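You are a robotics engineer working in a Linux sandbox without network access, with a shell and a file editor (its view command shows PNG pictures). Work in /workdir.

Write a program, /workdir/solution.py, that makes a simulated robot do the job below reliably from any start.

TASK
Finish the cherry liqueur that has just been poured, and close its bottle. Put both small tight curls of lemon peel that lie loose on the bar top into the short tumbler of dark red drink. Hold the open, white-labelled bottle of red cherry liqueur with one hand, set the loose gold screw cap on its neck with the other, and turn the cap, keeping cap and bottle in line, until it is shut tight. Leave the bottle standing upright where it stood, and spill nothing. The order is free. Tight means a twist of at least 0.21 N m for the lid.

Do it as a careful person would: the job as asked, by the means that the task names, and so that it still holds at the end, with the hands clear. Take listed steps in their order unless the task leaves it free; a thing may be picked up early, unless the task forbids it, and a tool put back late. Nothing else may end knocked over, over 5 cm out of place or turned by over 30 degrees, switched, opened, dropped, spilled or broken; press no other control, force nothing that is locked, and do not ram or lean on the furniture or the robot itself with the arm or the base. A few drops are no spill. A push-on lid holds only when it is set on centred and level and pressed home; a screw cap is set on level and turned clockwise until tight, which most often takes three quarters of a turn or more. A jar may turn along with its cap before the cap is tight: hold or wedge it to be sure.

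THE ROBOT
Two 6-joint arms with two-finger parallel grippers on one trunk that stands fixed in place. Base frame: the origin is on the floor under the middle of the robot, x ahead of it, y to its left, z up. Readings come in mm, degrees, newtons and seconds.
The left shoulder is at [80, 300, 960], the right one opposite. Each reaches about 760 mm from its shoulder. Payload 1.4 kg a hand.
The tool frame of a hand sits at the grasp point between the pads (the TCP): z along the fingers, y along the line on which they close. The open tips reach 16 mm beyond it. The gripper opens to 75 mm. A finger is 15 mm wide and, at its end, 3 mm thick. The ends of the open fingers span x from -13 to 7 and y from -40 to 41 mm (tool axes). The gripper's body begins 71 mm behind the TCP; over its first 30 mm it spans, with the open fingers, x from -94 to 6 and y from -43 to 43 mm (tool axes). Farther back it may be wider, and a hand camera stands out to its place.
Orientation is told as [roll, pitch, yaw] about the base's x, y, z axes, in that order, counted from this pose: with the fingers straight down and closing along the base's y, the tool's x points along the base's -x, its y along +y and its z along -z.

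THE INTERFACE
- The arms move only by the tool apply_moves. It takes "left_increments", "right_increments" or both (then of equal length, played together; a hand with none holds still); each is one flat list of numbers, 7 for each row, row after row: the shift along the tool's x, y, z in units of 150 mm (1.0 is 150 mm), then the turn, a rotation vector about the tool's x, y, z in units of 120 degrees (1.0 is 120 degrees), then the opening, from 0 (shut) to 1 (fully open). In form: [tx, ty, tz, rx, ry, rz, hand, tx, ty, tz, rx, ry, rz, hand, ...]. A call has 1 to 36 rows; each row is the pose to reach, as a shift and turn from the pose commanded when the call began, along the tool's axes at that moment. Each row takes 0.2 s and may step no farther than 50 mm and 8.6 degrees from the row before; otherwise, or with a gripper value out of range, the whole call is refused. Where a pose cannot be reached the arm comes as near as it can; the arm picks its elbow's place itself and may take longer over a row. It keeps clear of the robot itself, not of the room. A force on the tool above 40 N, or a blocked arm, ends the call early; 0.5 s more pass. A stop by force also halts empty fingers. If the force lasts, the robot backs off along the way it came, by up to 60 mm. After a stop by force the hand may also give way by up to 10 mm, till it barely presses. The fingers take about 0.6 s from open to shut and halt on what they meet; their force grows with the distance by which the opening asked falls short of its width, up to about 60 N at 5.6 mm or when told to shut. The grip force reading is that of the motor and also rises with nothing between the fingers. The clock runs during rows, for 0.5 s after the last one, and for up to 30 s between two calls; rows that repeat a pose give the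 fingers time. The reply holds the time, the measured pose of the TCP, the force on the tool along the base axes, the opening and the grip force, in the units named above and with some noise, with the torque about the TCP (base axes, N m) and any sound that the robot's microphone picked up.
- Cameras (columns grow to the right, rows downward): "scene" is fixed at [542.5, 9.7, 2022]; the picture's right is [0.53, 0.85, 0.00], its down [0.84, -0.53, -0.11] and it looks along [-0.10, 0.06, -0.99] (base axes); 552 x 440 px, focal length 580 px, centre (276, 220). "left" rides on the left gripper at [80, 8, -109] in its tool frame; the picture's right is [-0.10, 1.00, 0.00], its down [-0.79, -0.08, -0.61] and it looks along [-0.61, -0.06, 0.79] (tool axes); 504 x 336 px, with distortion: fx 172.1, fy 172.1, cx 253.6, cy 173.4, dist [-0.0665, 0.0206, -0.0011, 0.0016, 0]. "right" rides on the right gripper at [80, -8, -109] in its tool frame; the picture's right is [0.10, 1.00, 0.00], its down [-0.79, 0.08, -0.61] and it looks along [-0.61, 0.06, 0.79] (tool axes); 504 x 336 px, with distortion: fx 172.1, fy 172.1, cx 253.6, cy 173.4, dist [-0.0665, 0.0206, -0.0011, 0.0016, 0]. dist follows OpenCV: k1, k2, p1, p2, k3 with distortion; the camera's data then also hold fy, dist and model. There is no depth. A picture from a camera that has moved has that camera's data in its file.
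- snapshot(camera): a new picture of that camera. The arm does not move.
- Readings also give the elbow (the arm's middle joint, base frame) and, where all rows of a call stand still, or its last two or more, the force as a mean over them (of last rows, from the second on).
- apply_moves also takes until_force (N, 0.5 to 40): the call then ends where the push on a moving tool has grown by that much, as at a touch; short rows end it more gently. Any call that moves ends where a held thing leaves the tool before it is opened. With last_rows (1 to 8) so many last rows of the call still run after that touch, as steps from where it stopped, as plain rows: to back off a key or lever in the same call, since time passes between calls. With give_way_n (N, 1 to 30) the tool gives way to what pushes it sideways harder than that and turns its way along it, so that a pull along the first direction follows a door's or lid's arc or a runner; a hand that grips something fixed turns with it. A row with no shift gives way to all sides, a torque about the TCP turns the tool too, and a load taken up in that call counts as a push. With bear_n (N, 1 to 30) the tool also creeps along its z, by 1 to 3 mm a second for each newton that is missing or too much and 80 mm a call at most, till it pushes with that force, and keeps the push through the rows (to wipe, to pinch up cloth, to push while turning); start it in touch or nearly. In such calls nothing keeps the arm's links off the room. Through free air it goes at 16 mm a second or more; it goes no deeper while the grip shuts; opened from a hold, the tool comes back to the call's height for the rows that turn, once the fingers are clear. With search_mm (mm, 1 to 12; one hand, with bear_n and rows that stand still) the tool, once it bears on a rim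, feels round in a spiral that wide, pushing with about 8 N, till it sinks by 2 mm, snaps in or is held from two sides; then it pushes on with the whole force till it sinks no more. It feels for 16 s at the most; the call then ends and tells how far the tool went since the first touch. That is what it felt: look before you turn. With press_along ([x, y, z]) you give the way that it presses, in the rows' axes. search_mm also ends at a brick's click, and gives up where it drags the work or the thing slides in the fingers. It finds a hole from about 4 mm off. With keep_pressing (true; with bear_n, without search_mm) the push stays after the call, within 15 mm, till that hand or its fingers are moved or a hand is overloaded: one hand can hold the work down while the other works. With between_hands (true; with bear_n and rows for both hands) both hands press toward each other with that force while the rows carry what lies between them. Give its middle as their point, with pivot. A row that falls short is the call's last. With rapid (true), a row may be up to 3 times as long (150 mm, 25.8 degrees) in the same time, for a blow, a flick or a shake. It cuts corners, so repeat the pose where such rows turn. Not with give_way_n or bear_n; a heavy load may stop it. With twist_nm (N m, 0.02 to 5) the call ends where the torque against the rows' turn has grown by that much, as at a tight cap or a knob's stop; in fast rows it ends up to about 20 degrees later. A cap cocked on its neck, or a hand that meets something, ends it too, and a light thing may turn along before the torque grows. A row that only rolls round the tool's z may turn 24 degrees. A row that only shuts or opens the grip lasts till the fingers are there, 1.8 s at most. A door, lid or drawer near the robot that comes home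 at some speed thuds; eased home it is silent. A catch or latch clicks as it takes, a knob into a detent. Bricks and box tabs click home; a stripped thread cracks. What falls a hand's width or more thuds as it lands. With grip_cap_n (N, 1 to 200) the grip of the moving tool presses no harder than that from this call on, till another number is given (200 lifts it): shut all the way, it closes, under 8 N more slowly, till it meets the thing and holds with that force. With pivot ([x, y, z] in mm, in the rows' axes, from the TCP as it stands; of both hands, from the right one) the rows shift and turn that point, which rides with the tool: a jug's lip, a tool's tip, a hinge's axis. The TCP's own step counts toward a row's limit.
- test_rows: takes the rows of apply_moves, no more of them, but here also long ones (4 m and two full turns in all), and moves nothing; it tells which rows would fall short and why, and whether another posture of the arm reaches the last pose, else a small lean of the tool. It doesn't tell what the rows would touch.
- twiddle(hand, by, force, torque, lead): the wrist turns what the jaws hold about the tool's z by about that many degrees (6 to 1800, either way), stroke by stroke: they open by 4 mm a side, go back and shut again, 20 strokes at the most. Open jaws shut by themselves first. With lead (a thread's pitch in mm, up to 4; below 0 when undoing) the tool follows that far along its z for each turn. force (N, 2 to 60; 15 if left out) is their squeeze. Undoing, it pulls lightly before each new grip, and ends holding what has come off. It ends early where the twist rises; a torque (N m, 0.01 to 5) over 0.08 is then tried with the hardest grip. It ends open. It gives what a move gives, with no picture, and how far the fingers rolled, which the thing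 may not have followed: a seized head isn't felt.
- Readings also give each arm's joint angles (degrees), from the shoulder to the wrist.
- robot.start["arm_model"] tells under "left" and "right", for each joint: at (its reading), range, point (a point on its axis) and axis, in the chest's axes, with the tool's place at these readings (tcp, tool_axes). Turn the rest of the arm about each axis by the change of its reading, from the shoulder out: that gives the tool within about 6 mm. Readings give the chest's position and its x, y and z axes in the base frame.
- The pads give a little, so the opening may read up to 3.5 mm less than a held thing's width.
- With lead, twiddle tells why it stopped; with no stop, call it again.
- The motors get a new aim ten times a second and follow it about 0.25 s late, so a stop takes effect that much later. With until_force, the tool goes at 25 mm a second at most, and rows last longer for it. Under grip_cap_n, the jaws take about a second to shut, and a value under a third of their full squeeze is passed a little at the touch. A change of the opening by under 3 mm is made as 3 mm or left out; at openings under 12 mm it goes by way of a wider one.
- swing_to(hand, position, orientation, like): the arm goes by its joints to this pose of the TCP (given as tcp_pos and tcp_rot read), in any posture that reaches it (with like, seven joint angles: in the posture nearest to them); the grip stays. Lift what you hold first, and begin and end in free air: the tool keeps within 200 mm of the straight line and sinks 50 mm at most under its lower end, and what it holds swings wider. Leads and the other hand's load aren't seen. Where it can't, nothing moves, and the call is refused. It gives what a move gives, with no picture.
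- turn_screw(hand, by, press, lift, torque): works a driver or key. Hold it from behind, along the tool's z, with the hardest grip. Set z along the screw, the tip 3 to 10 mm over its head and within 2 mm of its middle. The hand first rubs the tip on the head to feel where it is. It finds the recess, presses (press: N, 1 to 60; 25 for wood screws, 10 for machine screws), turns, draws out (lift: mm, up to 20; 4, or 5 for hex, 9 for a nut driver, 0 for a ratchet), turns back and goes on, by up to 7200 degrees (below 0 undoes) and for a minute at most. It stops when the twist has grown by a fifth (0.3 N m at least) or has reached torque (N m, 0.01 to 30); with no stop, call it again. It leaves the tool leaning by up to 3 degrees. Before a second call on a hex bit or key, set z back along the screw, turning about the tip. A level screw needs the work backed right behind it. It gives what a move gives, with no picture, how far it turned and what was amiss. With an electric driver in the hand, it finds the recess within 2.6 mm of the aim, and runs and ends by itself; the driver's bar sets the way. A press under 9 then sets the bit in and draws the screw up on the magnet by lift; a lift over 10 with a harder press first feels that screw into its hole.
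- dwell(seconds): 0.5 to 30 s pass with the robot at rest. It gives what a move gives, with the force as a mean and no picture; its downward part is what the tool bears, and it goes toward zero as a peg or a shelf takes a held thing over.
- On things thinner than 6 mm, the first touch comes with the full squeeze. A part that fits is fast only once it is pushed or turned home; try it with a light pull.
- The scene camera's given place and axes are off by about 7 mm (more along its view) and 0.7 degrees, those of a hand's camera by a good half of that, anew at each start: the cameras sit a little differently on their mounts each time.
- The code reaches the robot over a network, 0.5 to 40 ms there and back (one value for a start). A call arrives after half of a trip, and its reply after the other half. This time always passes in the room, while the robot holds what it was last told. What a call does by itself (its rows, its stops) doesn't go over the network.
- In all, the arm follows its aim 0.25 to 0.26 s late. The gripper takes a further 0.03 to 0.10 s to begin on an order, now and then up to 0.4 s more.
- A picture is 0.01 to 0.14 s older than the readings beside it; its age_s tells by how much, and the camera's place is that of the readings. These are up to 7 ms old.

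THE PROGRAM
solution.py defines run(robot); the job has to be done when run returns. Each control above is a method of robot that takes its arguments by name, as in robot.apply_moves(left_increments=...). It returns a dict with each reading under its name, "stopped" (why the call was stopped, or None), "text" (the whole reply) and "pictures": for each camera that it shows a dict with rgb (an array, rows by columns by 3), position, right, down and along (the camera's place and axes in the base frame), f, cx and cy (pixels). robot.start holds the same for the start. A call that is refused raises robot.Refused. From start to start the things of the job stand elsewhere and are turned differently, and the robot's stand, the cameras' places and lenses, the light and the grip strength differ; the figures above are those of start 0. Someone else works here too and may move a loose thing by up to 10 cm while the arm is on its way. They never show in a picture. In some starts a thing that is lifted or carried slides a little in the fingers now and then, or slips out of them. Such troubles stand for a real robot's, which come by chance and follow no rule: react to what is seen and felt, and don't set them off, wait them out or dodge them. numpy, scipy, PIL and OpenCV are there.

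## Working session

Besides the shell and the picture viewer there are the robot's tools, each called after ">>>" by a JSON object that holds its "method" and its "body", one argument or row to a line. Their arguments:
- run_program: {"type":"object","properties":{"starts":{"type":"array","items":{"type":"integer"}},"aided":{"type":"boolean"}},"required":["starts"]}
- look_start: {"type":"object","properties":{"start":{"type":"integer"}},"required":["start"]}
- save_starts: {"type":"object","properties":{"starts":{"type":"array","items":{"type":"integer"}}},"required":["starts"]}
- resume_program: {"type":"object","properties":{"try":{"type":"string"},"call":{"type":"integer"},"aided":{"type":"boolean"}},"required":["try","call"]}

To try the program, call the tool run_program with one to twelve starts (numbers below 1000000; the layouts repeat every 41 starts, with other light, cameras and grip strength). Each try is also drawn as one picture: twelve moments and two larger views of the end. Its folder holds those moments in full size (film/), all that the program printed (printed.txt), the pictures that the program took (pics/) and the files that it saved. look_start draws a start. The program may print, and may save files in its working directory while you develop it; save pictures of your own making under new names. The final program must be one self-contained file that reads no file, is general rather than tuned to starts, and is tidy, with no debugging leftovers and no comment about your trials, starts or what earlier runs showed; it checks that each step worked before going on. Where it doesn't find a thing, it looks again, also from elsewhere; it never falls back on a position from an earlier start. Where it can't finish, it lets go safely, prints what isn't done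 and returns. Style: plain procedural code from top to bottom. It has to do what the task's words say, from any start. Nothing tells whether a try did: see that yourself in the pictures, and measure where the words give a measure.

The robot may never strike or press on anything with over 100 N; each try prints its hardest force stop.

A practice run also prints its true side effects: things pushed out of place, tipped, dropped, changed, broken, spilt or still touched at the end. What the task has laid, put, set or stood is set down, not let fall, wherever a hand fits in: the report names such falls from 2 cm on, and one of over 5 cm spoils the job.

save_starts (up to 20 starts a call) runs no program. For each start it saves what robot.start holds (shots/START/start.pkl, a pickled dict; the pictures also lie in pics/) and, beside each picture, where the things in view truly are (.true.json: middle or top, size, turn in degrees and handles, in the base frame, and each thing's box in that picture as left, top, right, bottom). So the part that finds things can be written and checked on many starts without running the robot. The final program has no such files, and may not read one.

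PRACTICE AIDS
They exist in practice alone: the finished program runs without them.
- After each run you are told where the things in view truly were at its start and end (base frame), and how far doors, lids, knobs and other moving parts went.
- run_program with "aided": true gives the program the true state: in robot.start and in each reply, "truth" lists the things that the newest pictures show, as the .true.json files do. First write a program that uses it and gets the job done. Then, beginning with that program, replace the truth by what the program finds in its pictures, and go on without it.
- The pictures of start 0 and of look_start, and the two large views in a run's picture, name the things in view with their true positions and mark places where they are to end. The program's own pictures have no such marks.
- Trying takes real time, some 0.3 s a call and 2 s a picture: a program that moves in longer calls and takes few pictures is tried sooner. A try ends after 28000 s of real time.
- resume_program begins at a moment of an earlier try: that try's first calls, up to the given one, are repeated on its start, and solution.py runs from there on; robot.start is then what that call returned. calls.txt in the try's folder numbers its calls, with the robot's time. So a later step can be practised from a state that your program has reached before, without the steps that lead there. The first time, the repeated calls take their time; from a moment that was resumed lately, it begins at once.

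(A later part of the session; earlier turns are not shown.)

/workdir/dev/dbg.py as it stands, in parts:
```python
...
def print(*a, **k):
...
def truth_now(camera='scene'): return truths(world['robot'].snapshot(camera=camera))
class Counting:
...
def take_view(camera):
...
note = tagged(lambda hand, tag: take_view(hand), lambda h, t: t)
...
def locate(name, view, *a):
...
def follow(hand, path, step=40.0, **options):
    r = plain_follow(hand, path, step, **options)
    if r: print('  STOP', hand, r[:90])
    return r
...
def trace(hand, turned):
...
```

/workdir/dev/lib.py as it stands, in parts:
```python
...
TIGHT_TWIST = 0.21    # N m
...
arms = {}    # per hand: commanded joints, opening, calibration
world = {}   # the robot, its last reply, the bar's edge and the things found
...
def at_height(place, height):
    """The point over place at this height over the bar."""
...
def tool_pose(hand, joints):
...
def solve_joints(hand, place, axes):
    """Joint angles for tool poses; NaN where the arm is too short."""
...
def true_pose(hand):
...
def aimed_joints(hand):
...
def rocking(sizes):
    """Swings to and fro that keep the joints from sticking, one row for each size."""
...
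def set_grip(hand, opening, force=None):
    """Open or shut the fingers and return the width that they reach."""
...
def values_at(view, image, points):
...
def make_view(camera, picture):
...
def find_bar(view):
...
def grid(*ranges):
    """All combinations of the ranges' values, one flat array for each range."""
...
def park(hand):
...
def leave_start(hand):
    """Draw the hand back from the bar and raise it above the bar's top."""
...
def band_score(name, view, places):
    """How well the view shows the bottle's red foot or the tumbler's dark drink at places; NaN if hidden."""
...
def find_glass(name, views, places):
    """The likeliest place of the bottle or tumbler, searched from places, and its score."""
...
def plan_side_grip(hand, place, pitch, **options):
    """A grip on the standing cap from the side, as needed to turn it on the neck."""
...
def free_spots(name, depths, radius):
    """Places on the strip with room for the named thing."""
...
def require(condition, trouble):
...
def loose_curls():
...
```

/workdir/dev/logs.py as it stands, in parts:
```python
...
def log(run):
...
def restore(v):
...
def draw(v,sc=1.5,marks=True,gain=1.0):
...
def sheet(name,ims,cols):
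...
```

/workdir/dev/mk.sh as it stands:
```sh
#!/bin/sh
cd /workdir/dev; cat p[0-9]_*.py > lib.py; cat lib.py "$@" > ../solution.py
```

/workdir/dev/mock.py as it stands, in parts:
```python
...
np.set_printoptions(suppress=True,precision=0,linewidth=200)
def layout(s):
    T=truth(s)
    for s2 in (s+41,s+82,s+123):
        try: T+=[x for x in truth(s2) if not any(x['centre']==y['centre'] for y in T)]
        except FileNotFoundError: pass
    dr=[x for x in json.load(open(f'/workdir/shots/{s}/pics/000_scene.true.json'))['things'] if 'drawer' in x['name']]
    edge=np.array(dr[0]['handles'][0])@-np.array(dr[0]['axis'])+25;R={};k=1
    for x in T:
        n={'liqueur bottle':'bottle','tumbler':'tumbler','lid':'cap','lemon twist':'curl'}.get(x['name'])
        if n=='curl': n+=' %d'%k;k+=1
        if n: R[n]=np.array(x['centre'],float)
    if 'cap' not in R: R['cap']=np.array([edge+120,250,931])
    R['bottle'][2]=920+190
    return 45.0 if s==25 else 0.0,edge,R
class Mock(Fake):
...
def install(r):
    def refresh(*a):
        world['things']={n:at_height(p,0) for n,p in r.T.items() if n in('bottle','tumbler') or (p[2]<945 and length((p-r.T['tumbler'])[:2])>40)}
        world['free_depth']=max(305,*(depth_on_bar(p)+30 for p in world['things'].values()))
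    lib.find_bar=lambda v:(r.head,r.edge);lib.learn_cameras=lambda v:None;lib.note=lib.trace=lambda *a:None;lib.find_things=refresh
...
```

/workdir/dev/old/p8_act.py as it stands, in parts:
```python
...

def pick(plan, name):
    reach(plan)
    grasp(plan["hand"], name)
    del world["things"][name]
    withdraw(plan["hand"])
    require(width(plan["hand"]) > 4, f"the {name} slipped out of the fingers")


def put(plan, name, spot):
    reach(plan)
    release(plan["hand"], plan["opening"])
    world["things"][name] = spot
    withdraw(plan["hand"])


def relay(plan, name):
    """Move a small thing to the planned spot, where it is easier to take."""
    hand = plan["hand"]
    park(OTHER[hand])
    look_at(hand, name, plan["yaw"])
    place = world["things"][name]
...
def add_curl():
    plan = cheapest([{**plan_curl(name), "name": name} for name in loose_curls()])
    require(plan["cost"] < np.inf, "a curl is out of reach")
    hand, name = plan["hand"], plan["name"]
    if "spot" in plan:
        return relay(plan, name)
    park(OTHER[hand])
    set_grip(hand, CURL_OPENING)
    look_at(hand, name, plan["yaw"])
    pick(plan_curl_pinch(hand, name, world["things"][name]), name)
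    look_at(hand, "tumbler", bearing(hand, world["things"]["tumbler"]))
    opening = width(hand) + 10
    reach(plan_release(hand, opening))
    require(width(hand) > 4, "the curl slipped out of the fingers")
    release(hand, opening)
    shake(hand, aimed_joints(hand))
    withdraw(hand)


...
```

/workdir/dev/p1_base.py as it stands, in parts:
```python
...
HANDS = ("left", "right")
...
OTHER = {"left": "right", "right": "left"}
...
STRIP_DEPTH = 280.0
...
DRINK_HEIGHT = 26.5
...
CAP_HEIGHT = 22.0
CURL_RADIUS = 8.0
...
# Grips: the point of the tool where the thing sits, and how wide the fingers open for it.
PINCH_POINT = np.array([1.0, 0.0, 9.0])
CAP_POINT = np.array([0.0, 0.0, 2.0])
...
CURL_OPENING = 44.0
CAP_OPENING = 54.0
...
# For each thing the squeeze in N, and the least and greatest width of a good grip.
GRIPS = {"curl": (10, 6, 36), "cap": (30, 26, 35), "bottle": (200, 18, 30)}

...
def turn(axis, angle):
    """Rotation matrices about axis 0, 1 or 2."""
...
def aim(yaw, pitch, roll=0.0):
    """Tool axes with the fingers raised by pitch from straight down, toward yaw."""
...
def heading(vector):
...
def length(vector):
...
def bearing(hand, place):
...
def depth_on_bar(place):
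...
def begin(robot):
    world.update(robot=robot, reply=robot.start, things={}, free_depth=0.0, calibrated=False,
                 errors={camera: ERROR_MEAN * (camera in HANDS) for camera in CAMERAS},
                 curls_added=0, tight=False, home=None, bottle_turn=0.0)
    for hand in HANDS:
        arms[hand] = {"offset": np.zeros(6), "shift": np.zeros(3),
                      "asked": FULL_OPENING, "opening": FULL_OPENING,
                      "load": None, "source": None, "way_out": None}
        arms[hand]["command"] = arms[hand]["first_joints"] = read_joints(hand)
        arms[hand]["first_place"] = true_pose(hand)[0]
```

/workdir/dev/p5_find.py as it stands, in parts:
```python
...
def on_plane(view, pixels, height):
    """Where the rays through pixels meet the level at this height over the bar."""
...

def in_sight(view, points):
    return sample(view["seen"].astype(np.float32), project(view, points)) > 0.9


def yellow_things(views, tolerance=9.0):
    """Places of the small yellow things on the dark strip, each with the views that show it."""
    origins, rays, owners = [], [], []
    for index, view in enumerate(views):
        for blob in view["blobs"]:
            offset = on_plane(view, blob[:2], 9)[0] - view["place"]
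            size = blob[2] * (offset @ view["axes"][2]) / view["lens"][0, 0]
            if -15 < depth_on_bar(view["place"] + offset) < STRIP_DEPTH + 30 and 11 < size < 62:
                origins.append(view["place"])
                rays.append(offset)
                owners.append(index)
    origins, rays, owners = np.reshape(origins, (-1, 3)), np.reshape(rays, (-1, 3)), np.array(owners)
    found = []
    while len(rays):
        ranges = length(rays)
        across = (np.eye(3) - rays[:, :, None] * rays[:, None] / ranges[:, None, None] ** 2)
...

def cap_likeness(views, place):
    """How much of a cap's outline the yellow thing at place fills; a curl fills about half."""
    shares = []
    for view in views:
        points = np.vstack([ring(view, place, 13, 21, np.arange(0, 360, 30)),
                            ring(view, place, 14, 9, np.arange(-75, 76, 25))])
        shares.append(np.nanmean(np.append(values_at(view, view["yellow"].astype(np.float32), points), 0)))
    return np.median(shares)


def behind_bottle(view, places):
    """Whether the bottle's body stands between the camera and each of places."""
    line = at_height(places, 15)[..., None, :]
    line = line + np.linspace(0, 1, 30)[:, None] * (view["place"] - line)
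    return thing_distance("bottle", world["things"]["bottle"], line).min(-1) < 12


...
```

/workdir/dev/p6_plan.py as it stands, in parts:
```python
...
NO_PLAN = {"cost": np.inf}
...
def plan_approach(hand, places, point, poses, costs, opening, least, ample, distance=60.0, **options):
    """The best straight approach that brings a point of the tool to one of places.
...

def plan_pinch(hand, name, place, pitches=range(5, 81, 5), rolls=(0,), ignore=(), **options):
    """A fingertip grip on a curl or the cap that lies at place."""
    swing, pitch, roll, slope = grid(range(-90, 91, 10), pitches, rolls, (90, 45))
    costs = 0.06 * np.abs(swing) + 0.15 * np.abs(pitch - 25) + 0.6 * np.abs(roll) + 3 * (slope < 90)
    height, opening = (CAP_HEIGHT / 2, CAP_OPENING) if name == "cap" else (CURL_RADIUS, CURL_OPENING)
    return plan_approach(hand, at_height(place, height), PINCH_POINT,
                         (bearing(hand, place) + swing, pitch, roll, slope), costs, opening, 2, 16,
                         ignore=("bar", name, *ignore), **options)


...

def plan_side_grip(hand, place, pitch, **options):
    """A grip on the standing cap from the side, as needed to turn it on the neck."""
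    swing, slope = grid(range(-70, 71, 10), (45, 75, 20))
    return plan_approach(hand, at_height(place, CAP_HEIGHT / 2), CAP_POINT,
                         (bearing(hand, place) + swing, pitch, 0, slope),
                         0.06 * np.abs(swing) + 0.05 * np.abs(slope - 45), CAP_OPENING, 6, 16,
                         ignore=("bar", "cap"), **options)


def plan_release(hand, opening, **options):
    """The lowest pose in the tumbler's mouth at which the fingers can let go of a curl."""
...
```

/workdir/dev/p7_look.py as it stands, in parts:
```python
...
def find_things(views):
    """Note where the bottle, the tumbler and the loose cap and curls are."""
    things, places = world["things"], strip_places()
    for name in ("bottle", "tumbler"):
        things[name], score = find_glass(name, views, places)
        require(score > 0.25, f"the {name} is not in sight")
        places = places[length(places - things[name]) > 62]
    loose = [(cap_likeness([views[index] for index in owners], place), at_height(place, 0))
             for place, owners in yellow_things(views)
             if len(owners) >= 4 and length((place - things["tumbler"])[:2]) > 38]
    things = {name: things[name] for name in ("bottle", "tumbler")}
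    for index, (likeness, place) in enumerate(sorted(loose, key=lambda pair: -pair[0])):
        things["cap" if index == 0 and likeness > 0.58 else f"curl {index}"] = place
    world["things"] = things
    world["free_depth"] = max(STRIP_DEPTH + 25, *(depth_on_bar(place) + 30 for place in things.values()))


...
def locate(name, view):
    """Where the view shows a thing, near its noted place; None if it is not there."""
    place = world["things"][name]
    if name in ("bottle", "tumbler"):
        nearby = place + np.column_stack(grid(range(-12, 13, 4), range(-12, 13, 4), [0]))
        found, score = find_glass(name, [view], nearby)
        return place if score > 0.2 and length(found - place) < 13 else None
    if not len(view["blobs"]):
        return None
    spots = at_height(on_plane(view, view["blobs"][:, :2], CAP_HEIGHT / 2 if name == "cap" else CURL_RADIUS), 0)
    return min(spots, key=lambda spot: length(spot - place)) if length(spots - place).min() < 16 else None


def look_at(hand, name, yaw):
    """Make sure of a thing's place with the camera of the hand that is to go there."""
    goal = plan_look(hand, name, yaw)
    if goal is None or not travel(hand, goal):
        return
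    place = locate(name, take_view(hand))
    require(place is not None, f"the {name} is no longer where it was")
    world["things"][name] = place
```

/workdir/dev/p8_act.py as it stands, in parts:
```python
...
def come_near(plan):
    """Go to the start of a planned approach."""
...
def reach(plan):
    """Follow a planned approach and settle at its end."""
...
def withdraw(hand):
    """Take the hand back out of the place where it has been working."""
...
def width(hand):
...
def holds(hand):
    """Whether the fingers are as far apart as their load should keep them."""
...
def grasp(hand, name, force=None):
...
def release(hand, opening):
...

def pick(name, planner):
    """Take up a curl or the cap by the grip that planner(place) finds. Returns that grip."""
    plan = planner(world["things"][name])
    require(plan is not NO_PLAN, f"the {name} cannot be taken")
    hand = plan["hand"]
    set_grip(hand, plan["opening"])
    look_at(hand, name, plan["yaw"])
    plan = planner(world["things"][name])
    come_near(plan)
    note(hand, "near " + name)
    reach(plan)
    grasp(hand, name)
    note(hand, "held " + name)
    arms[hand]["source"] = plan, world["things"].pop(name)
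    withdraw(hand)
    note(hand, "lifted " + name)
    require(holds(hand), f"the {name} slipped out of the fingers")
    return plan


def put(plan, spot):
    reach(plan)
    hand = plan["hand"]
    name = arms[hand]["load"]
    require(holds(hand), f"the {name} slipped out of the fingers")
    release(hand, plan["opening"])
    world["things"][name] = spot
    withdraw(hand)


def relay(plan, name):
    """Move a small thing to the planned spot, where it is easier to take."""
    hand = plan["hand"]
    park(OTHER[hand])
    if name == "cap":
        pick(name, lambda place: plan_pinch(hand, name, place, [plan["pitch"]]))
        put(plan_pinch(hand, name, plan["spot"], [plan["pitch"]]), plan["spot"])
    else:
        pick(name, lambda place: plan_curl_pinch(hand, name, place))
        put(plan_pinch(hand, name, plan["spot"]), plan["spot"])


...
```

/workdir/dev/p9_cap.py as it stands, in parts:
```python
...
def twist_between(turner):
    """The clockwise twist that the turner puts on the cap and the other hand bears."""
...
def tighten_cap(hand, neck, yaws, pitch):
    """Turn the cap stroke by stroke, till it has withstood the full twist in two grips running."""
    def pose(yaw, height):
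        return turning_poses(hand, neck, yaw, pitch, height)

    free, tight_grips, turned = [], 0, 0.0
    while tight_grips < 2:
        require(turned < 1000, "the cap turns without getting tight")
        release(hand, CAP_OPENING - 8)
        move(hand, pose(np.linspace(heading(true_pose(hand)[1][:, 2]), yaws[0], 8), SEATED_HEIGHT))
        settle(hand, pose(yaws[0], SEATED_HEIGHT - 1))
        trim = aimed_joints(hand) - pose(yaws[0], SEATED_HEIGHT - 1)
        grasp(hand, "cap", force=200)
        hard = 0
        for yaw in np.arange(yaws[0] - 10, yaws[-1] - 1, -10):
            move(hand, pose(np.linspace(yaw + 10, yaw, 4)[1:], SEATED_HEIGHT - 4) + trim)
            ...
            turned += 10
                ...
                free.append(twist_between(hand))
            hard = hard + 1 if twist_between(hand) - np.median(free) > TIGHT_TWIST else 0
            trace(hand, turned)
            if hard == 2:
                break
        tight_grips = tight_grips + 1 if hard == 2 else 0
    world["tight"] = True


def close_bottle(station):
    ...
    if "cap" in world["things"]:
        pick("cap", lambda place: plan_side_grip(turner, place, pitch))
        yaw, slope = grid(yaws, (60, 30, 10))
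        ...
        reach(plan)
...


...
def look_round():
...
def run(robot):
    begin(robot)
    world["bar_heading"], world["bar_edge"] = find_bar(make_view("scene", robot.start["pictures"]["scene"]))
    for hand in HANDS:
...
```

```bash
cd /workdir/runs; for s in 0 2 3 4 7; do echo == $s; grep -E "found|Trouble|tumbler .*err|bottle .*err|seated [0-9]|TRUTH (bottle|tumbler)|grasp bottle" 027_start$s/detail.txt | cut -c1-190; done; grep -h "turn \|grasp cap" 027_start1/detail.txt | tail -24; grep -h "turn \|grasp cap" 027_start3/detail.txt | tail -14
```

```text
== 0
[10 13]    TRUTH tumbler [639. -68. 966.  12.   0.]
[10 13]    TRUTH bottle [ 554.   59. 1046.   72.    0.]
[35 46]   found {'bottle': [4.0, -0.0], 'tumbler': [4.0, -4.0], 'cap': [4.0, 1.0], 'curl 1': [2.0, -0.0], 'curl 2': [2.0, -1.0]}
[39 54]   locate tumbler right err [ 3.8 -3.9] old [ 3.8 -3.9]
[48 69] Trouble: the fingers missed the curl 1
[81 114]   found {'bottle': [3.0, 0.0], 'tumbler': [2.0, -2.0], 'cap': [4.0, 2.0], 'curl 1': [1.0, -1.0], 'curl 2': [2.0, -0.0]}
[85 124]   locate tumbler right err [ 1.9 -2. ] old [ 1.9 -2. ]
[111 161]   locate tumbler right err [ 1.9 -2. ] old [ 1.9 -2. ]
[160 251]   locate bottle right err [3.3 0.1] old [3.3 0.1]
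[169 271]   grasp bottle right w 26.4 F 60.5 tcp [ 555.6   56.1 1111.9]
[199 345]   seated 11 calls, shift [-2.7 -1.1  0. ] height 247.75559922892057
[287 482]   found {'bottle': [6.0, 1.0], 'tumbler': [3.0, -0.0]}
== 2
[10 13]    TRUTH tumbler [676.  70. 966. -16.   0.]
[10 13]    TRUTH bottle [ 519.  116. 1046.   -9.    0.]
[35 44]   found {'bottle': [1.0, -0.0], 'tumbler': [2.0, 0.0], 'cap': [3.0, 1.0], 'curl 1': [2.0, -1.0], 'curl 2': [2.0, 0.0]}
[39 51]   locate tumbler left err None old [1.5 0. ]
[39 51] Trouble: the tumbler is no longer where it was
[70 90]   found {'bottle': [2.0, -0.0], 'tumbler': [2.0, 0.0], 'cap': [3.0, 1.0], 'curl 1': [1.0, -0.0], 'curl 2': [1.0, -0.0]}
[74 97]   locate tumbler left err [1.5 0.4] old [1.5 0.4]
[83 116] Trouble: the fingers missed the curl 2
[116 159]   found {'bottle': [2.0, 0.0], 'tumbler': [2.0, 0.0], 'cap': [1.0, 0.0], 'curl 1': [2.0, -1.0]}
[120 167]   locate tumbler right err [1.5 0.4] old [1.5 0.4]
[167 248]   locate bottle right err [1.9 0.3] old [1.9 0.3]
[175 264]   grasp bottle right w 27.1 F 54.2 tcp [ 521.1  112.7 1109.7]
[204 334]   seated 10 calls, shift [-0.9 -0.1  0. ] height 248.27090649209185
[294 476]   found {'bottle': [1.0, 4.0], 'tumbler': [-1.0, 1.0]}
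[325 514]   found {'bottle': [0.0, 4.0], 'tumbler': [1.0, 1.0], 'curl 0': [-145.0, 50.0]}
[325 514] Trouble: a curl is out of reach
[356 555]   found {'bottle': [0.0, 4.0], 'tumbler': [1.0, 1.0]}
[387 593]   found {'bottle': [0.0, 4.0], 'tumbler': [0.0, 2.0], 'curl 0': [-153.0, 62.0]}
[387 593] Trouble: a curl is out of reach
[418 634]   found {'bottle': [1.0, 4.0], 'tumbler': [2.0, 1.0]}
== 3
[10 12]    TRUTH tumbler [ 757. -111.  966.  -93.    0.]
[10 12]    TRUTH bottle [ 747.   94. 1046.  125.    0.]
[35 42]   found {'bottle': [-0.0, -4.0], 'tumbler': [-4.0, -1.0], 'cap': [3.0, -1.0], 'curl 1': [-1.0, -1.0], 'curl 2': [-1.0, -1.0]}
[39 49]   locate tumbler right err [-4.3 -1.3] old [-4.3 -1.3]
[49 67] Trouble: the fingers missed the curl 1
[82 108]   found {'bottle': [0.0, -1.0], 'tumbler': [-3.0, -1.0], 'cap': [4.0, -0.0], 'curl 1': [-0.0, -1.0], 'curl 2': [-1.0, 0.0]}
[86 117]   locate tumbler right err [-3.1 -1.3] old [-3.1 -1.3]
[114 160]   locate tumbler right err [-3.1 -1.3] old [-3.1 -1.3]
[141 203]   locate bottle left err [ 0.4 -1.1] old [ 0.4 -1.1]
[149 220]   grasp bottle left w 26.4 F 58.0 tcp [ 744.1   95.  1108.7]
[159 243]    TRUTH bottle [ 571.  112. 1046.  124.    0.]
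[184 273]   found {'bottle': [1.0, -1.0], 'tumbler': [-5.0, -1.0], 'cap': [5.0, -2.0], 'curl 1': [30.0, -5.0]}
[184 273] Trouble: a curl is out of reach
[215 311]   found {'bottle': [0.0, -1.0], 'tumbler': [-5.0, -1.0], 'cap': [5.0, -2.0], 'curl 1': [31.0, -5.0]}
[215 311] Trouble: a curl is out of reach
[246 349]   found {'bottle': [1.0, -1.0], 'tumbler': [-5.0, -1.0], 'cap': [4.0, -1.0], 'curl 1': [30.0, -5.0]}
[246 349] Trouble: a curl is out of reach
[277 387]   found {'bottle': [1.0, -1.0], 'tumbler': [-3.0, -3.0], 'cap': [5.0, -2.0]}
[299 423]   locate bottle right err [ 1.1 -1.4] old [ 1.1 -1.4]
[308 442]   grasp bottle right w 25.9 F 58.4 tcp [ 571.5  107.7 1110.3]
[336 508]   seated 10 calls, shift [-0.4  0.1  0. ] height 247.28829577700276
[399 613]   locate bottle left err [ 1.1 -1.4] old [ 1.1 -1.4]
[407 629]   grasp bottle left w 26.6 F 58.1 tcp [ 567.9  112.5 1109.1]
[417 652]    TRUTH bottle [ 736.   94. 1046.  121.    0.]
[442 682]   found {'bottle': [1.0, -1.0], 'tumbler': [-5.0, -1.0]}
== 4
[10 13]    TRUTH tumbler [ 428. -237.  966.  171.    0.]
[10 13]    TRUTH bottle [ 427.  -37. 1046.   87.    0.]
[35 46]   found {'bottle': [1.0, 1.0], 'tumbler': [-2.0, 0.0], 'cap': [0.0, 2.0], 'curl 1': [4.0, 2.0], 'curl 2': [4.0, 0.0]}
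[39 52]   locate tumbler right err None old [-2.   0.4]
[39 52] Trouble: the tumbler is no longer where it was
[70 92]   found {'bottle': [0.0, 1.0], 'tumbler': [1.0, 4.0], 'cap': [1.0, 2.0], 'curl 1': [4.0, 0.0], 'curl 2': [1.0, -1.0]}
[74 99]   locate tumbler right err None old [0.5 3.5]
[74 99] Trouble: the tumbler is no longer where it was
[105 139]   found {'bottle': [1.0, 1.0], 'tumbler': [2.0, 0.0], 'cap': [1.0, 2.0], 'curl 1': [4.0, 2.0], 'curl 2': [1.0, -2.0]}
[109 146]   locate tumbler right err [2.1 0.1] old [2.1 0.1]
[135 183]   locate tumbler right err [2.1 0.1] old [2.1 0.1]
[147 199] Trouble: the curl 1 slipped out of the fingers
[179 242]   found {'bottle': [1.0, 1.0], 'tumbler': [-0.0, 4.0], 'cap': [1.0, 2.0], 'curl 1': [4.0, 3.0]}
[183 249]   locate tumbler right err [-0.2  3.9] old [-0.2  3.9]
[232 336]   locate bottle right err [0.7 0.9] old [0.7 0.9]
[239 350]   grasp bottle right w 26.7 F 56.0 tcp [ 426.   -39.1 1108.1]
[266 416]   seated 8 calls, shift [-0.4  0.7  0. ] height 250.20104196277975
[358 565]   found {'bottle': [2.0, 2.0], 'tumbler': [0.0, 4.0]}
== 7
[10 13]    TRUTH tumbler [700. -89. 966.  99.   0.]
[10 13]    TRUTH bottle [ 577.   19. 1046.  158.    0.]
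[35 44]   found {'bottle': [0.0, -1.0], 'tumbler': [3.0, -5.0], 'cap': [4.0, 0.0], 'curl 1': [-0.0, -0.0], 'curl 2': [1.0, -1.0]}
[39 52]   locate tumbler right err [ 2.5 -5.3] old [ 2.5 -5.3]
[67 96]   locate tumbler right err [ 2.5 -5.3] old [ 2.5 -5.3]
[114 178]   locate bottle right err [ 0.1 -0.6] old [ 0.1 -0.6]
[123 198]   grasp bottle right w 26.5 F 59.9 tcp [ 576.1   14.6 1107.4]
[155 278]   seated 14 calls, shift [-0.4 -1.3  0. ] height 249.2873871729787
[251 439]   found {'bottle': [2.0, 1.0], 'tumbler': [-6.0, -1.0]}
[442 692]     turn 140.0 M 0.03 0.00 30.4 [ 637.   130.8 1167.6]
[443 694]     turn 150.0 M 0.04 -0.01 30.4 [ 637.5  130.5 1167.5]
[449 710]   grasp cap left w 30.4 F 54.8 tcp [ 636.4  130.4 1169.3]
[450 711]     turn 160.0 M 0.11 -0.02 30.4 [ 637.3  130.8 1168.7]
[451 712]     turn 170.0 M 0.03 -0.06 30.4 [ 637.3  130.5 1168.3]
[452 713]     turn 180.0 M 0.06 -0.02 30.4 [ 637.4  130.5 1168.2]
[457 724]   grasp cap left w 30.4 F 55.2 tcp [ 635.9  129.8 1169.7]
[458 725]     turn 190.0 M 0.11 -0.09 30.4 [ 637.   131.2 1169.2]
[459 726]     turn 200.0 M 0.12 0.00 30.4 [ 637.   130.4 1168.8]
[460 727]     turn 210.0 M 0.07 -0.01 30.4 [ 637.4  130.2 1168.5]
[464 736]   grasp cap left w 30.7 F 54.5 tcp [ 636.   130.4 1167.5]
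[465 737]     turn 220.0 M 0.13 0.01 30.7 [ 636.7  131.  1166.8]
[466 738]     turn 230.0 M 0.08 -0.03 30.7 [ 637.   130.7 1166.5]
[467 739]     turn 240.0 M 0.11 -0.05 30.7 [ 636.9  130.7 1166.1]
[472 752]   grasp cap left w 30.7 F 55.6 tcp [ 635.7  130.7 1168.6]
[473 753]     turn 250.0 M 0.10 -0.06 30.7 [ 636.3  131.5 1167.8]
[474 754]     turn 260.0 M 0.22 -0.04 30.7 [ 637.   131.2 1167.3]
[475 755]     turn 270.0 M 0.37 -0.23 30.7 [ 637.9  131.5 1167.1]
[479 763]   grasp cap left w 30.4 F 54.9 tcp [ 635.9  130.5 1169.5]
[480 764]     turn 280.0 M 0.37 -0.33 30.4 [ 638.2  132.5 1168.9]
[481 766]     turn 290.0 M 0.73 -0.56 30.4 [ 639.8  134.2 1168.5]
[486 777]   grasp cap left w 30.4 F 54.5 tcp [ 635.9  131.4 1168.7]
[487 778]     turn 300.0 M 0.77 -0.55 30.4 [ 638.6  136.6 1168. ]
[488 779]     turn 310.0 M 0.84 -0.69 30.4 [ 640.5  135.2 1168.1]
[370 563]     turn 190.0 M 0.15 -0.05 30.3 [ 569.8  110.8 1168.5]
[371 564]     turn 200.0 M 0.10 -0.06 30.3 [ 570.1  110.2 1167.8]
[372 565]     turn 210.0 M 0.06 -0.02 30.3 [ 570.   109.8 1167.7]
[377 578]   grasp cap left w 30.4 F 58.5 tcp [ 569.2  110.3 1168.8]
[378 579]     turn 220.0 M 0.04 0.00 30.4 [ 572.   110.9 1168.2]
[379 580]     turn 230.0 M 0.11 -0.02 30.4 [ 572.8  110.5 1167.8]
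[380 581]     turn 240.0 M 0.09 -0.09 30.4 [ 570.9  110.5 1167.8]
[381 582]     turn 250.0 M 0.15 -0.08 30.4 [ 570.6  110.2 1167.7]
[382 583]     turn 260.0 M 0.31 -0.18 30.4 [ 571.1  110.1 1167.5]
[383 584]     turn 270.0 M 0.36 -0.35 30.4 [ 572.4  109.3 1166.9]
[384 585]     turn 280.0 M 0.63 -0.54 30.1 [ 573.7  109.5 1167.2]
[389 598]   grasp cap left w 30.1 F 58.0 tcp [ 570.   110.8 1168.5]
[390 599]     turn 290.0 M 0.96 -0.72 30.1 [ 575.   115.6 1168.3]
[391 600]     turn 300.0 M 0.59 -0.54 29.8 [ 577.3  114.5 1168.6]
```

```bash
cd /workdir/dev; cat > t39.py <<'E'
from logs import *
ims=[]
for run,calls in (('027_start2',(39,)),('027_start4',(39,74))):
    for v in log(run):
        if v['call'] in calls:
            v=restore(v);t=v['truth']['tumbler'][0];p=world['things']['tumbler'];nearby=p+np.column_stack(grid(range(-12,13,4),range(-12,13,4),[0]))
            f,s=find_glass('tumbler',[v],nearby);print(run,f-p,s,band_score('tumbler',v,at_height(t[:3],0)[None]));ims.append(draw(v,0.8,False,1.3))
for run in ('027_start0','027_start3','027_start4'):
    n=0
    for v in log(run):
        if v['tag'] in('near tumbler','in tumbler','released') and n<3: n+=1;ims.append(draw(restore(v),0.8,False,1.3))
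sheet('a',ims,3)
E
python3 t39.py
```

```text
027_start2 [-10.7  10.    0. ] 1.0 [1.]
027_start4 [-2.5 -2.9  0. ] 0.9582259058952332 [0.1]
027_start4 [12.3 -4.8  0. ] 1.0 [0.1]
```

View /workdir/pics/a.png

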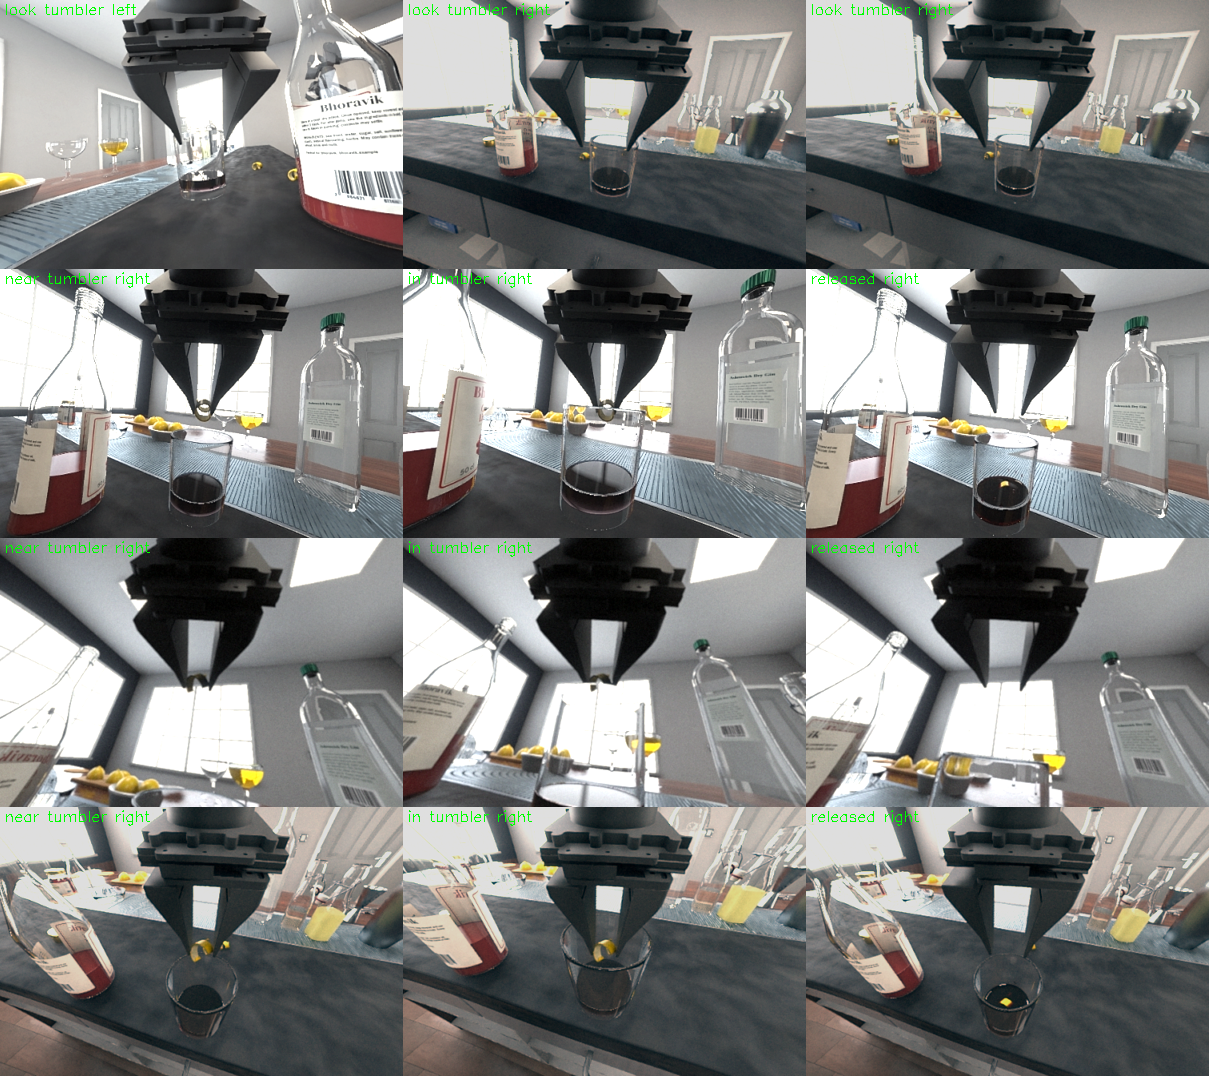

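```bash
cd /workdir/dev; python3 - <<'E'
s=open('p1_base.py').read()
s=s.replace("PINCH_POINT = np.array([1.0, 0.0, 9.0])","PINCH_POINT = np.array([0.5, 0.0, 7.0])")
s=s.replace('"curl": (10, 6, 36)','"curl": (6, 6, 36)')
s=s.replace("world.update(robot=robot, reply=robot.start, things={},","world.update(robot=robot, reply=robot.start, things={}, curl_axes={},")
open('p1_base.py','w').write(s)
s=open('p5_find.py').read()
s=s.replace('''def behind_bottle(''','''def fit_curl(views, place):
    """Heading of the axis of the curl near place, and its middle as the first view shows it."""
    along, across = grid(np.linspace(-1, 1, 25), (-1, 0, 1))
    winding = np.radians(-260 * along)
    ribbon = np.column_stack([12.5 * along + 2.5 * across * (1 - 0.4 * along ** 2),
                              7 * np.sin(winding), CURL_RADIUS + 7 * np.cos(winding)])
    angles = np.arange(0, 180, 5.0)
    ribbons = ribbon @ np.swapaxes(turn(2, angles), 1, 2)
    middles, scores = [], []
    for view in views:
        spot = nearest_blob(view, place, CURL_RADIUS)
        middles.append(spot + np.column_stack(grid(range(-4, 5), range(-4, 5), [0])))
        yellow = cv2.GaussianBlur(view["yellow"].astype(np.float32), (0, 0), 0.8)
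        scores.append(np.nan_to_num(values_at(view, yellow, middles[-1][:, None, None] + ribbons)).mean(-1))
    best = np.sum(np.max(scores, 1), 0).argmax()
    return angles[best], middles[0][scores[0][:, best].argmax()]


def behind_bottle(''')
s=s.replace('''def in_sight(view, points):''','''def nearest_blob(view, place, height):
    """The place on the bar under the view's yellow patch that lies nearest to place."""
    spots = at_height(on_plane(view, view["blobs"][:, :2], height), 0)
    return spots[length(spots - place).argmin()]


def in_sight(view, points):''')
s=s.replace('''            if -15 < depth_on_bar(view["place"] + offset) < STRIP_DEPTH + 30 and 11 < size < 62:''','''            afloat = "tumbler" in world["things"] and length(
                on_plane(view, blob[:2], DRINK_HEIGHT)[0, :2] - world["things"]["tumbler"][:2]) < 40
            if -15 < depth_on_bar(view["place"] + offset) < STRIP_DEPTH + 30 and 11 < size < 62 and not afloat:''')
open('p5_find.py','w').write(s)
s=open('p7_look.py').read()
a=s.index("    loose = [(cap_likeness");b=s.index('    world["things"] = things')
s=s[:a]+'''    loose = [(at_height(place, 0), [views[index] for index in owners])
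             for place, owners in yellow_things(views) if len(owners) >= 4]
    things = {name: things[name] for name in ("bottle", "tumbler")}
    for index, (place, showing) in enumerate(sorted(loose, key=lambda pair: -cap_likeness(*pair))):
        if index == 0 and cap_likeness(place, showing) > 0.58:
            things["cap"] = place
        else:
            things[f"curl {index}"] = place
            world["curl_axes"][f"curl {index}"] = fit_curl(showing, place)[0]
'''+s[b:]
a=s.index("    if not len(view[\"blobs\"]):");b=s.index("def look_at")
s=s[:a]+'''    if not len(view["blobs"]):
        return None
    spot = nearest_blob(view, place, CAP_HEIGHT / 2)
    if name != "cap":
        axis, spot = fit_curl([view], place)
        if abs((axis - world["curl_axes"][name] + 90) % 180 - 90) > 25:
            return None
    return spot if length(spot - place) < 14 else None


'''+s[b:]
open('p7_look.py','w').write(s)
s=open('p5_find.py').read()
s=s.replace("def cap_likeness(views, place):","def cap_likeness(place, views):")
open('p5_find.py','w').write(s)
s=open('p6_plan.py').read()
a=s.index("def plan_pinch");b=s.index("def plan_side_grip")
s=s[:a]+'''def plan_pinch(hand, name, place, pitches=range(5, 81, 5), rolls=(0,), axis=None, ignore=(), **options):
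    """A fingertip grip on a curl or the cap at place; with axis, one that closes across that heading."""
    swing, pitch, roll, slope = grid(range(-90, 91, 10), pitches, rolls, (90, 45))
    yaw = bearing(hand, place) + swing
    costs = 0.06 * np.abs(swing) + 0.15 * np.abs(pitch - 25) + 3 * (slope < 90)
    closing = aim(yaw, pitch, roll)[..., 1]
    costs += 0.05 * np.abs(roll) + 0.8 * np.degrees(np.arcsin(np.abs(closing[:, 2])))
    if axis is not None:
        skew = np.abs((heading(closing) - axis) % 180 - 90)
        costs += 0.6 * np.maximum(skew - 10, 0) + 2 * np.maximum(skew - 30, 0)
        pitch[skew > 50] = np.nan
    height, opening = (CAP_HEIGHT / 2, CAP_OPENING) if name == "cap" else (CURL_RADIUS, CURL_OPENING)
    return plan_approach(hand, at_height(place, height), PINCH_POINT, (yaw, pitch, roll, slope), costs,
                         opening, 2, 16, ignore=("bar", name, *ignore), **options)


def plan_curl_pinch(hand, name, place, **options):
    return plan_pinch(hand, name, place, rolls=range(-90, 91, 15), axis=world["curl_axes"][name], **options)


'''+s[b:]
open('p6_plan.py','w').write(s)
s=open('mock.py').read()
s=s.replace("        if n=='curl': n+=' %d'%k;k+=1\n","        if n=='curl': n+=' %d'%k;k+=1;AX[n]=x['yaw']\n        if n=='cap' and x['centre'][2]>940: continue\n").replace("def layout(s):","AX={}\ndef layout(s):")
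s=s.replace("        world['free_depth']=","        world['curl_axes']=dict(AX)\n        world['free_depth']=")
open('mock.py','w').write(s)
E
sh mk.sh dbg.py; cat > t40.py <<'E'
from mock import *
from multiprocessing import Pool
def one(s):
    r=Mock(s);install(r)
    begin(r);world['bar_heading'],world['bar_edge']=r.head,r.edge
    for hand in HANDS: leave_start(hand); park(hand)
    lib.find_things();out=f'{s}:'
    rel={h:plan_release(h,26,ignore=(OTHER[h],))['cost'] for h in HANDS}
    for n in loose_curls():
        p=world['things'][n];P=[plan_curl_pinch(h,n,p,ignore=(OTHER[h],)) for h in HANDS]
        out+=' |'
        for h,q in zip(HANDS,P):
            if q is not NO_PLAN and rel[h]<np.inf:
                c=aim(q['yaw'],q['pitch'],q['roll'])[:,1];out+=f" {h[0]} c{q['cost']:.0f} p{q['pitch']:.0f} sk{abs((heading(c)-AX[n])%180-90):.0f} t{np.degrees(np.arcsin(abs(c[2]))):.0f}"
        if min(q['cost']+(0 if rel[h]<np.inf else np.inf) for h,q in zip(HANDS,P))>25: out+=f' <<< {p[:2]} {AX[n]}'
    return out
with Pool(2) as p:
    for l in p.map(one,range(41)): print(l)
E
OMP_NUM_THREADS=1 python3 t40.py
```

```text
0: | l c5 p35 sk16 t0 r c16 p40 sk11 t10 | l c9 p25 sk18 t0 r c3 p40 sk7 t0
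1: | l c41 p55 sk3 t35 r c8 p45 sk11 t0 | l c3 p45 sk2 t0 r c7 p50 sk5 t0
2: | l c41 p45 sk7 t38 r c4 p40 sk11 t0 | l c16 p60 sk22 t0 r c2 p35 sk8 t0
3: | r c25 p45 sk19 t11 <<< [613. -75.] -78.0 | r c15 p50 sk22 t0
4: | r c7 p30 sk11 t0 | l c42 p50 sk32 t0 r c11 p25 sk24 t0
5: | l c34 p65 sk11 t14 r c1 p25 sk11 t0 | l c2 p40 sk7 t0 r c17 p45 sk21 t0
6: | r c34 p30 sk5 t29 <<< [ 660. -199.] 117.0 | l c54 p50 sk30 t33 r c44 p45 sk11 t43 <<< [603.  60.] -57.0
7: | l c18 p75 sk23 t0 r c1 p30 sk2 t0 | l c17 p60 sk24 t0 r c3 p40 sk7 t0
8: | l c1 p30 sk1 t0 r c6 p40 sk8 t0 | l c2 p40 sk0 t0 r c27 p45 sk6 t21
9: | l c20 p80 sk26 t0 r c0 p25 sk9 t0 | l c2 p40 sk9 t0 r c8 p55 sk4 t0
10: | r c8 p45 sk3 t0 | l c4 p45 sk2 t0 r c16 p70 sk20 t0
11: | r c2 p40 sk3 t0 | r c40 p55 sk2 t35 <<< [583. 139.] -112.0
12: | l c37 p50 sk1 t33 r c3 p25 sk5 t0 | l c30 p50 sk7 t23 r c26 p45 sk7 t21 <<< [606.   0.] 98.0
13: | r c34 p45 sk5 t30 <<< [ 709. -269.] 73.0 | l c54 p55 sk1 t52 r c7 p45 sk9 t0
14: | l c81 p60 sk22 t60 r c25 p20 sk9 t20 | l c8 p40 sk9 t0 r c14 p50 sk11 t0
15: | l c28 p45 sk8 t21 r c2 p25 sk11 t0 | l c4 p35 sk7 t0 r c3 p40 sk9 t0
16: | r c11 p40 sk13 t0 | l c4 p45 sk9 t0 r c6 p35 sk6 t0
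17: | l c57 p55 sk22 t35 r c5 p40 sk10 t0 | l c11 p30 sk14 t7 r c11 p30 sk11 t7
18: | r c1 p25 sk9 t0 | r c2 p35 sk2 t0
19: | r c71 p60 sk10 t60 <<< [ 789. -206.] 117.0 | r c3 p40 sk4 t0
20: | r c2 p40 sk9 t0 | l c16 p45 sk21 t0 r c20 p45 sk28 t0
21: | l c11 p40 sk13 t0 r c0 p25 sk6 t0 | l c7 p40 sk5 t0 r c4 p25 sk2 t0
22: | l c67 p45 sk44 t0 r c81 p50 sk43 t11 <<< [575. -55.] -1.0
23: | r c2 p35 sk8 t0 | r c9 p55 sk15 t0
24: | l c40 p55 sk9 t35 r c20 p40 sk16 t10 | l c4 p40 sk7 t0 r c34 p50 sk1 t23
25: | l c2 p25 sk3 t0 | l c4 p25 sk10 t0
26: | r c8 p45 sk7 t0 | l c12 p60 sk21 t0 r c8 p45 sk11 t0
27: | r c1 p25 sk2 t0 | l c54 p50 sk9 t50 r c3 p25 sk6 t0
28: | l c12 p70 sk6 t0 r c0 p25 sk1 t0 | l c23 p60 sk22 t0 r c15 p45 sk10 t0
29: | r c32 p30 sk17 t21 <<< [ 637. -277.] 110.0 | l c31 p45 sk34 t0 r c39 p50 sk27 t11 <<< [585.   3.] 77.0
30: | r c9 p45 sk15 t0 | l c28 p25 sk13 t24 r c61 p50 sk9 t48 <<< [492. 154.] -162.0
31: | r c2 p35 sk7 t0 | l c10 p55 sk5 t0 r c7 p45 sk9 t0
32: | l c100 p75 sk46 t29 r c15 p25 sk12 t12 | l c4 p35 sk7 t0 r c3 p40 sk10 t0
33: | l c7 p55 sk11 t0 r c1 p25 sk6 t0 | l c40 p55 sk11 t35 r c9 p45 sk12 t0
34: | l c81 p65 sk0 t65 r c6 p30 sk4 t0 | l c37 p50 sk6 t33 r c9 p5 sk12 t0
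35: | l c23 p80 sk26 t0 r c0 p25 sk1 t0 | l c25 p45 sk24 t11 r c4 p30 sk11 t0
36: | l c35 p50 sk16 t23 r c2 p25 sk10 t0 | l c1 p30 sk1 t0 r c10 p65 sk4 t0
37: | l c48 p55 sk9 t45 r c3 p25 sk9 t0 | l c22 p35 sk27 t9 r c14 p45 sk18 t0
38: | r c21 p45 sk13 t11 | l c3 p35 sk2 t0 r c4 p40 sk5 t0
39: | l c21 p65 sk28 t0 r c1 p25 sk6 t0 | l c5 p45 sk12 t0 r c13 p10 sk11 t9
40: | l c9 p80 sk6 t0 r c5 p40 sk9 t0 | l c23 p75 sk23 t0 r c3 p35 sk12 t0
```

```bash
cd /workdir/dev; python3 - <<'E'
s=open('p8_act.py').read()
a=s.index("def pick(");b=s.index("def put(")
s=s[:a]+'''def pick(plan, name):
    """Take up a curl or the cap, going by a last look at it from close by."""
    come_near(plan)
    hand = plan["hand"]
    set_grip(hand, plan["opening"])
    world["tag"] = "near " + name
    place = locate(name, take_view(hand))
    require(place is not None, f"the {name} is no longer where it was")
    places, axes = tool_pose(hand, plan["path"])
    plan = {**plan, "path": solve_joints(hand, places + place - world["things"][name], axes)}
    world["things"][name] = place
    reach(plan)
    grasp(hand, name)
    note(hand, "held " + name)
    arms[hand]["source"] = plan, world["things"].pop(name)
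    withdraw(hand)
    require(holds(hand), f"the {name} slipped out of the fingers")


'''+s[b:]
s=s.replace('''    if name == "cap":
        pick(name, lambda place: plan_pinch(hand, name, place, [plan["pitch"]]))
        put(plan_pinch(hand, name, plan["spot"], [plan["pitch"]]), plan["spot"])
    else:
        pick(name, lambda place: plan_curl_pinch(hand, name, place))
        put(plan_pinch(hand, name, plan["spot"]), plan["spot"])
''','''    pick(plan, name)
    put(plan_pinch(hand, name, plan["spot"], [plan["pitch"]]), plan["spot"])
''')
s=s.replace('''    pick(name, lambda place: plan_curl_pinch(hand, name, place))
''','''    pick(plan_curl_pinch(hand, name, world["things"][name]), name)
''')
open('p8_act.py','w').write(s)
s=open('p9_cap.py').read()
s=s.replace('''pick("cap", lambda place: plan_side_grip(turner, place, pitch))''','''pick(plan_side_grip(turner, world["things"]["cap"], pitch), "cap")''')
s=s.replace('''            hard = hard + 1 if twist_between(hand) - np.median(free) > TIGHT_TWIST else 0
            trace(hand, turned)
            if hard == 2:
                break
        tight_grips = tight_grips + 1 if hard == 2 else 0''','''            twist = twist_between(hand) - np.median(free)
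            hard = hard + 1 + (twist > 1.4 * TIGHT_TWIST) if twist > TIGHT_TWIST else 0
            trace(hand, turned)
            if hard >= 2:
                break
        tight_grips = tight_grips + 1 if hard >= 2 else 0''')
open('p9_cap.py','w').write(s)
E
cat > e15.py <<'E'
def run(robot):
    begin(Counting(robot))
    world["bar_heading"], world["bar_edge"] = find_bar(make_view("scene", robot.start["pictures"]["scene"]))
    for hand in HANDS: leave_start(hand)
    look_round()
    rnd = np.random.default_rng(int(world['bar_edge'] + world['things']['bottle'][1]))
    trials = [(rel, p, 0) for rel in (20, 30, 40, 50, 60, 120, 130, 140, 150, 160) for p in (30, 48)] + [(rel, 48, t) for rel in (70, 90, 110) for t in (22, 34, 46)] + [(50, 48, 25), (40, 48, 20)]
    rnd.shuffle(trials); trials = [tuple(t) for t in trials]
    hand = 'right'
    spots = free_spots('x', (110, 140), 70); homes = sorted(spots, key=lambda s: length(s - [470, -200, 920]))
    home = homes[0]; print('home', home)
    globals()['note'] = lambda *a: None
    def planner(place, axis, rel, p, t):
        yaw, roll = grid(bearing(hand, place) + np.arange(-85, 86, 3), np.arange(-90, 91, 5) if t else [0]); c = aim(yaw, p, roll)[..., 1]
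        miss = np.abs((axis - heading(c) - rel + 90) % 180 - 90) + np.abs(np.degrees(np.arcsin(np.abs(c[:, 2]))) - t)
        k = miss < 5
        if not k.any(): return NO_PLAN
        return plan_approach(hand, at_height(place, 8), PINCH_POINT, (yaw[k], p, roll[k], 90), miss[k], CURL_OPENING, 2, 8, ignore=('bar', 'curl 1'))
    for n in range(48):
        if not trials: break
        T = truth_now(hand).get('curl', []); T = [t for t in T if 900 < t[2] < 940] or [t for t in truth_now().get('curl', []) if 900 < t[2] < 940]
        if not T: park(hand); continue
        t = min(T, key=lambda t: length(t[:3] - home)); place = at_height(t[:3], 0)
        for k in loose_curls(): del world['things'][k]
        world['things']['curl 1'] = place; world['curl_axes']['curl 1'] = t[3]
        plan = NO_PLAN
        for trial in trials:
            plan = planner(place, t[3], *trial)
            if plan is not NO_PLAN: trials.remove(trial); break
        else: trial = None; plan = plan_curl_pinch(hand, 'curl 1', place)
        if plan is NO_PLAN: print('lost', t); break
        try:
            pick(plan, 'curl 1'); w = width(hand)
            follow(hand, aimed_joints(hand) + rocking(np.full(8, 3.))); require(holds(hand), 'shaken out')
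            u = min(truth_now(hand)['curl'], key=lambda u: -u[2]); p, R = true_pose(hand)
            if trial: print(*trial, 'ok', w, width(hand), ((u[:3] - p) @ R).round())
            yaw = bearing(hand, home) + np.arange(-70, 71, 10.)
            put(plan_approach(hand, at_height(home, 10), PINCH_POINT, (yaw, 30, 0, 90), rnd.uniform(0, 30, len(yaw)), CURL_OPENING, 2, 8, ignore=('bar',)), home)
        except RuntimeError as e:
            release(hand, CURL_OPENING); withdraw(hand)
            print(*(trial or ['plain']), 'FAIL', str(e)[:30], [int(length(u[:3] - t[:3])) for u in truth_now(hand).get('curl', [])])
    print('left', trials)
E
sed -i "s/if r: print('  STOP'/if r: say('  STOP'/" dbg.py; sh mk.sh dbg.py e15.py
```

```text
(no output)
```

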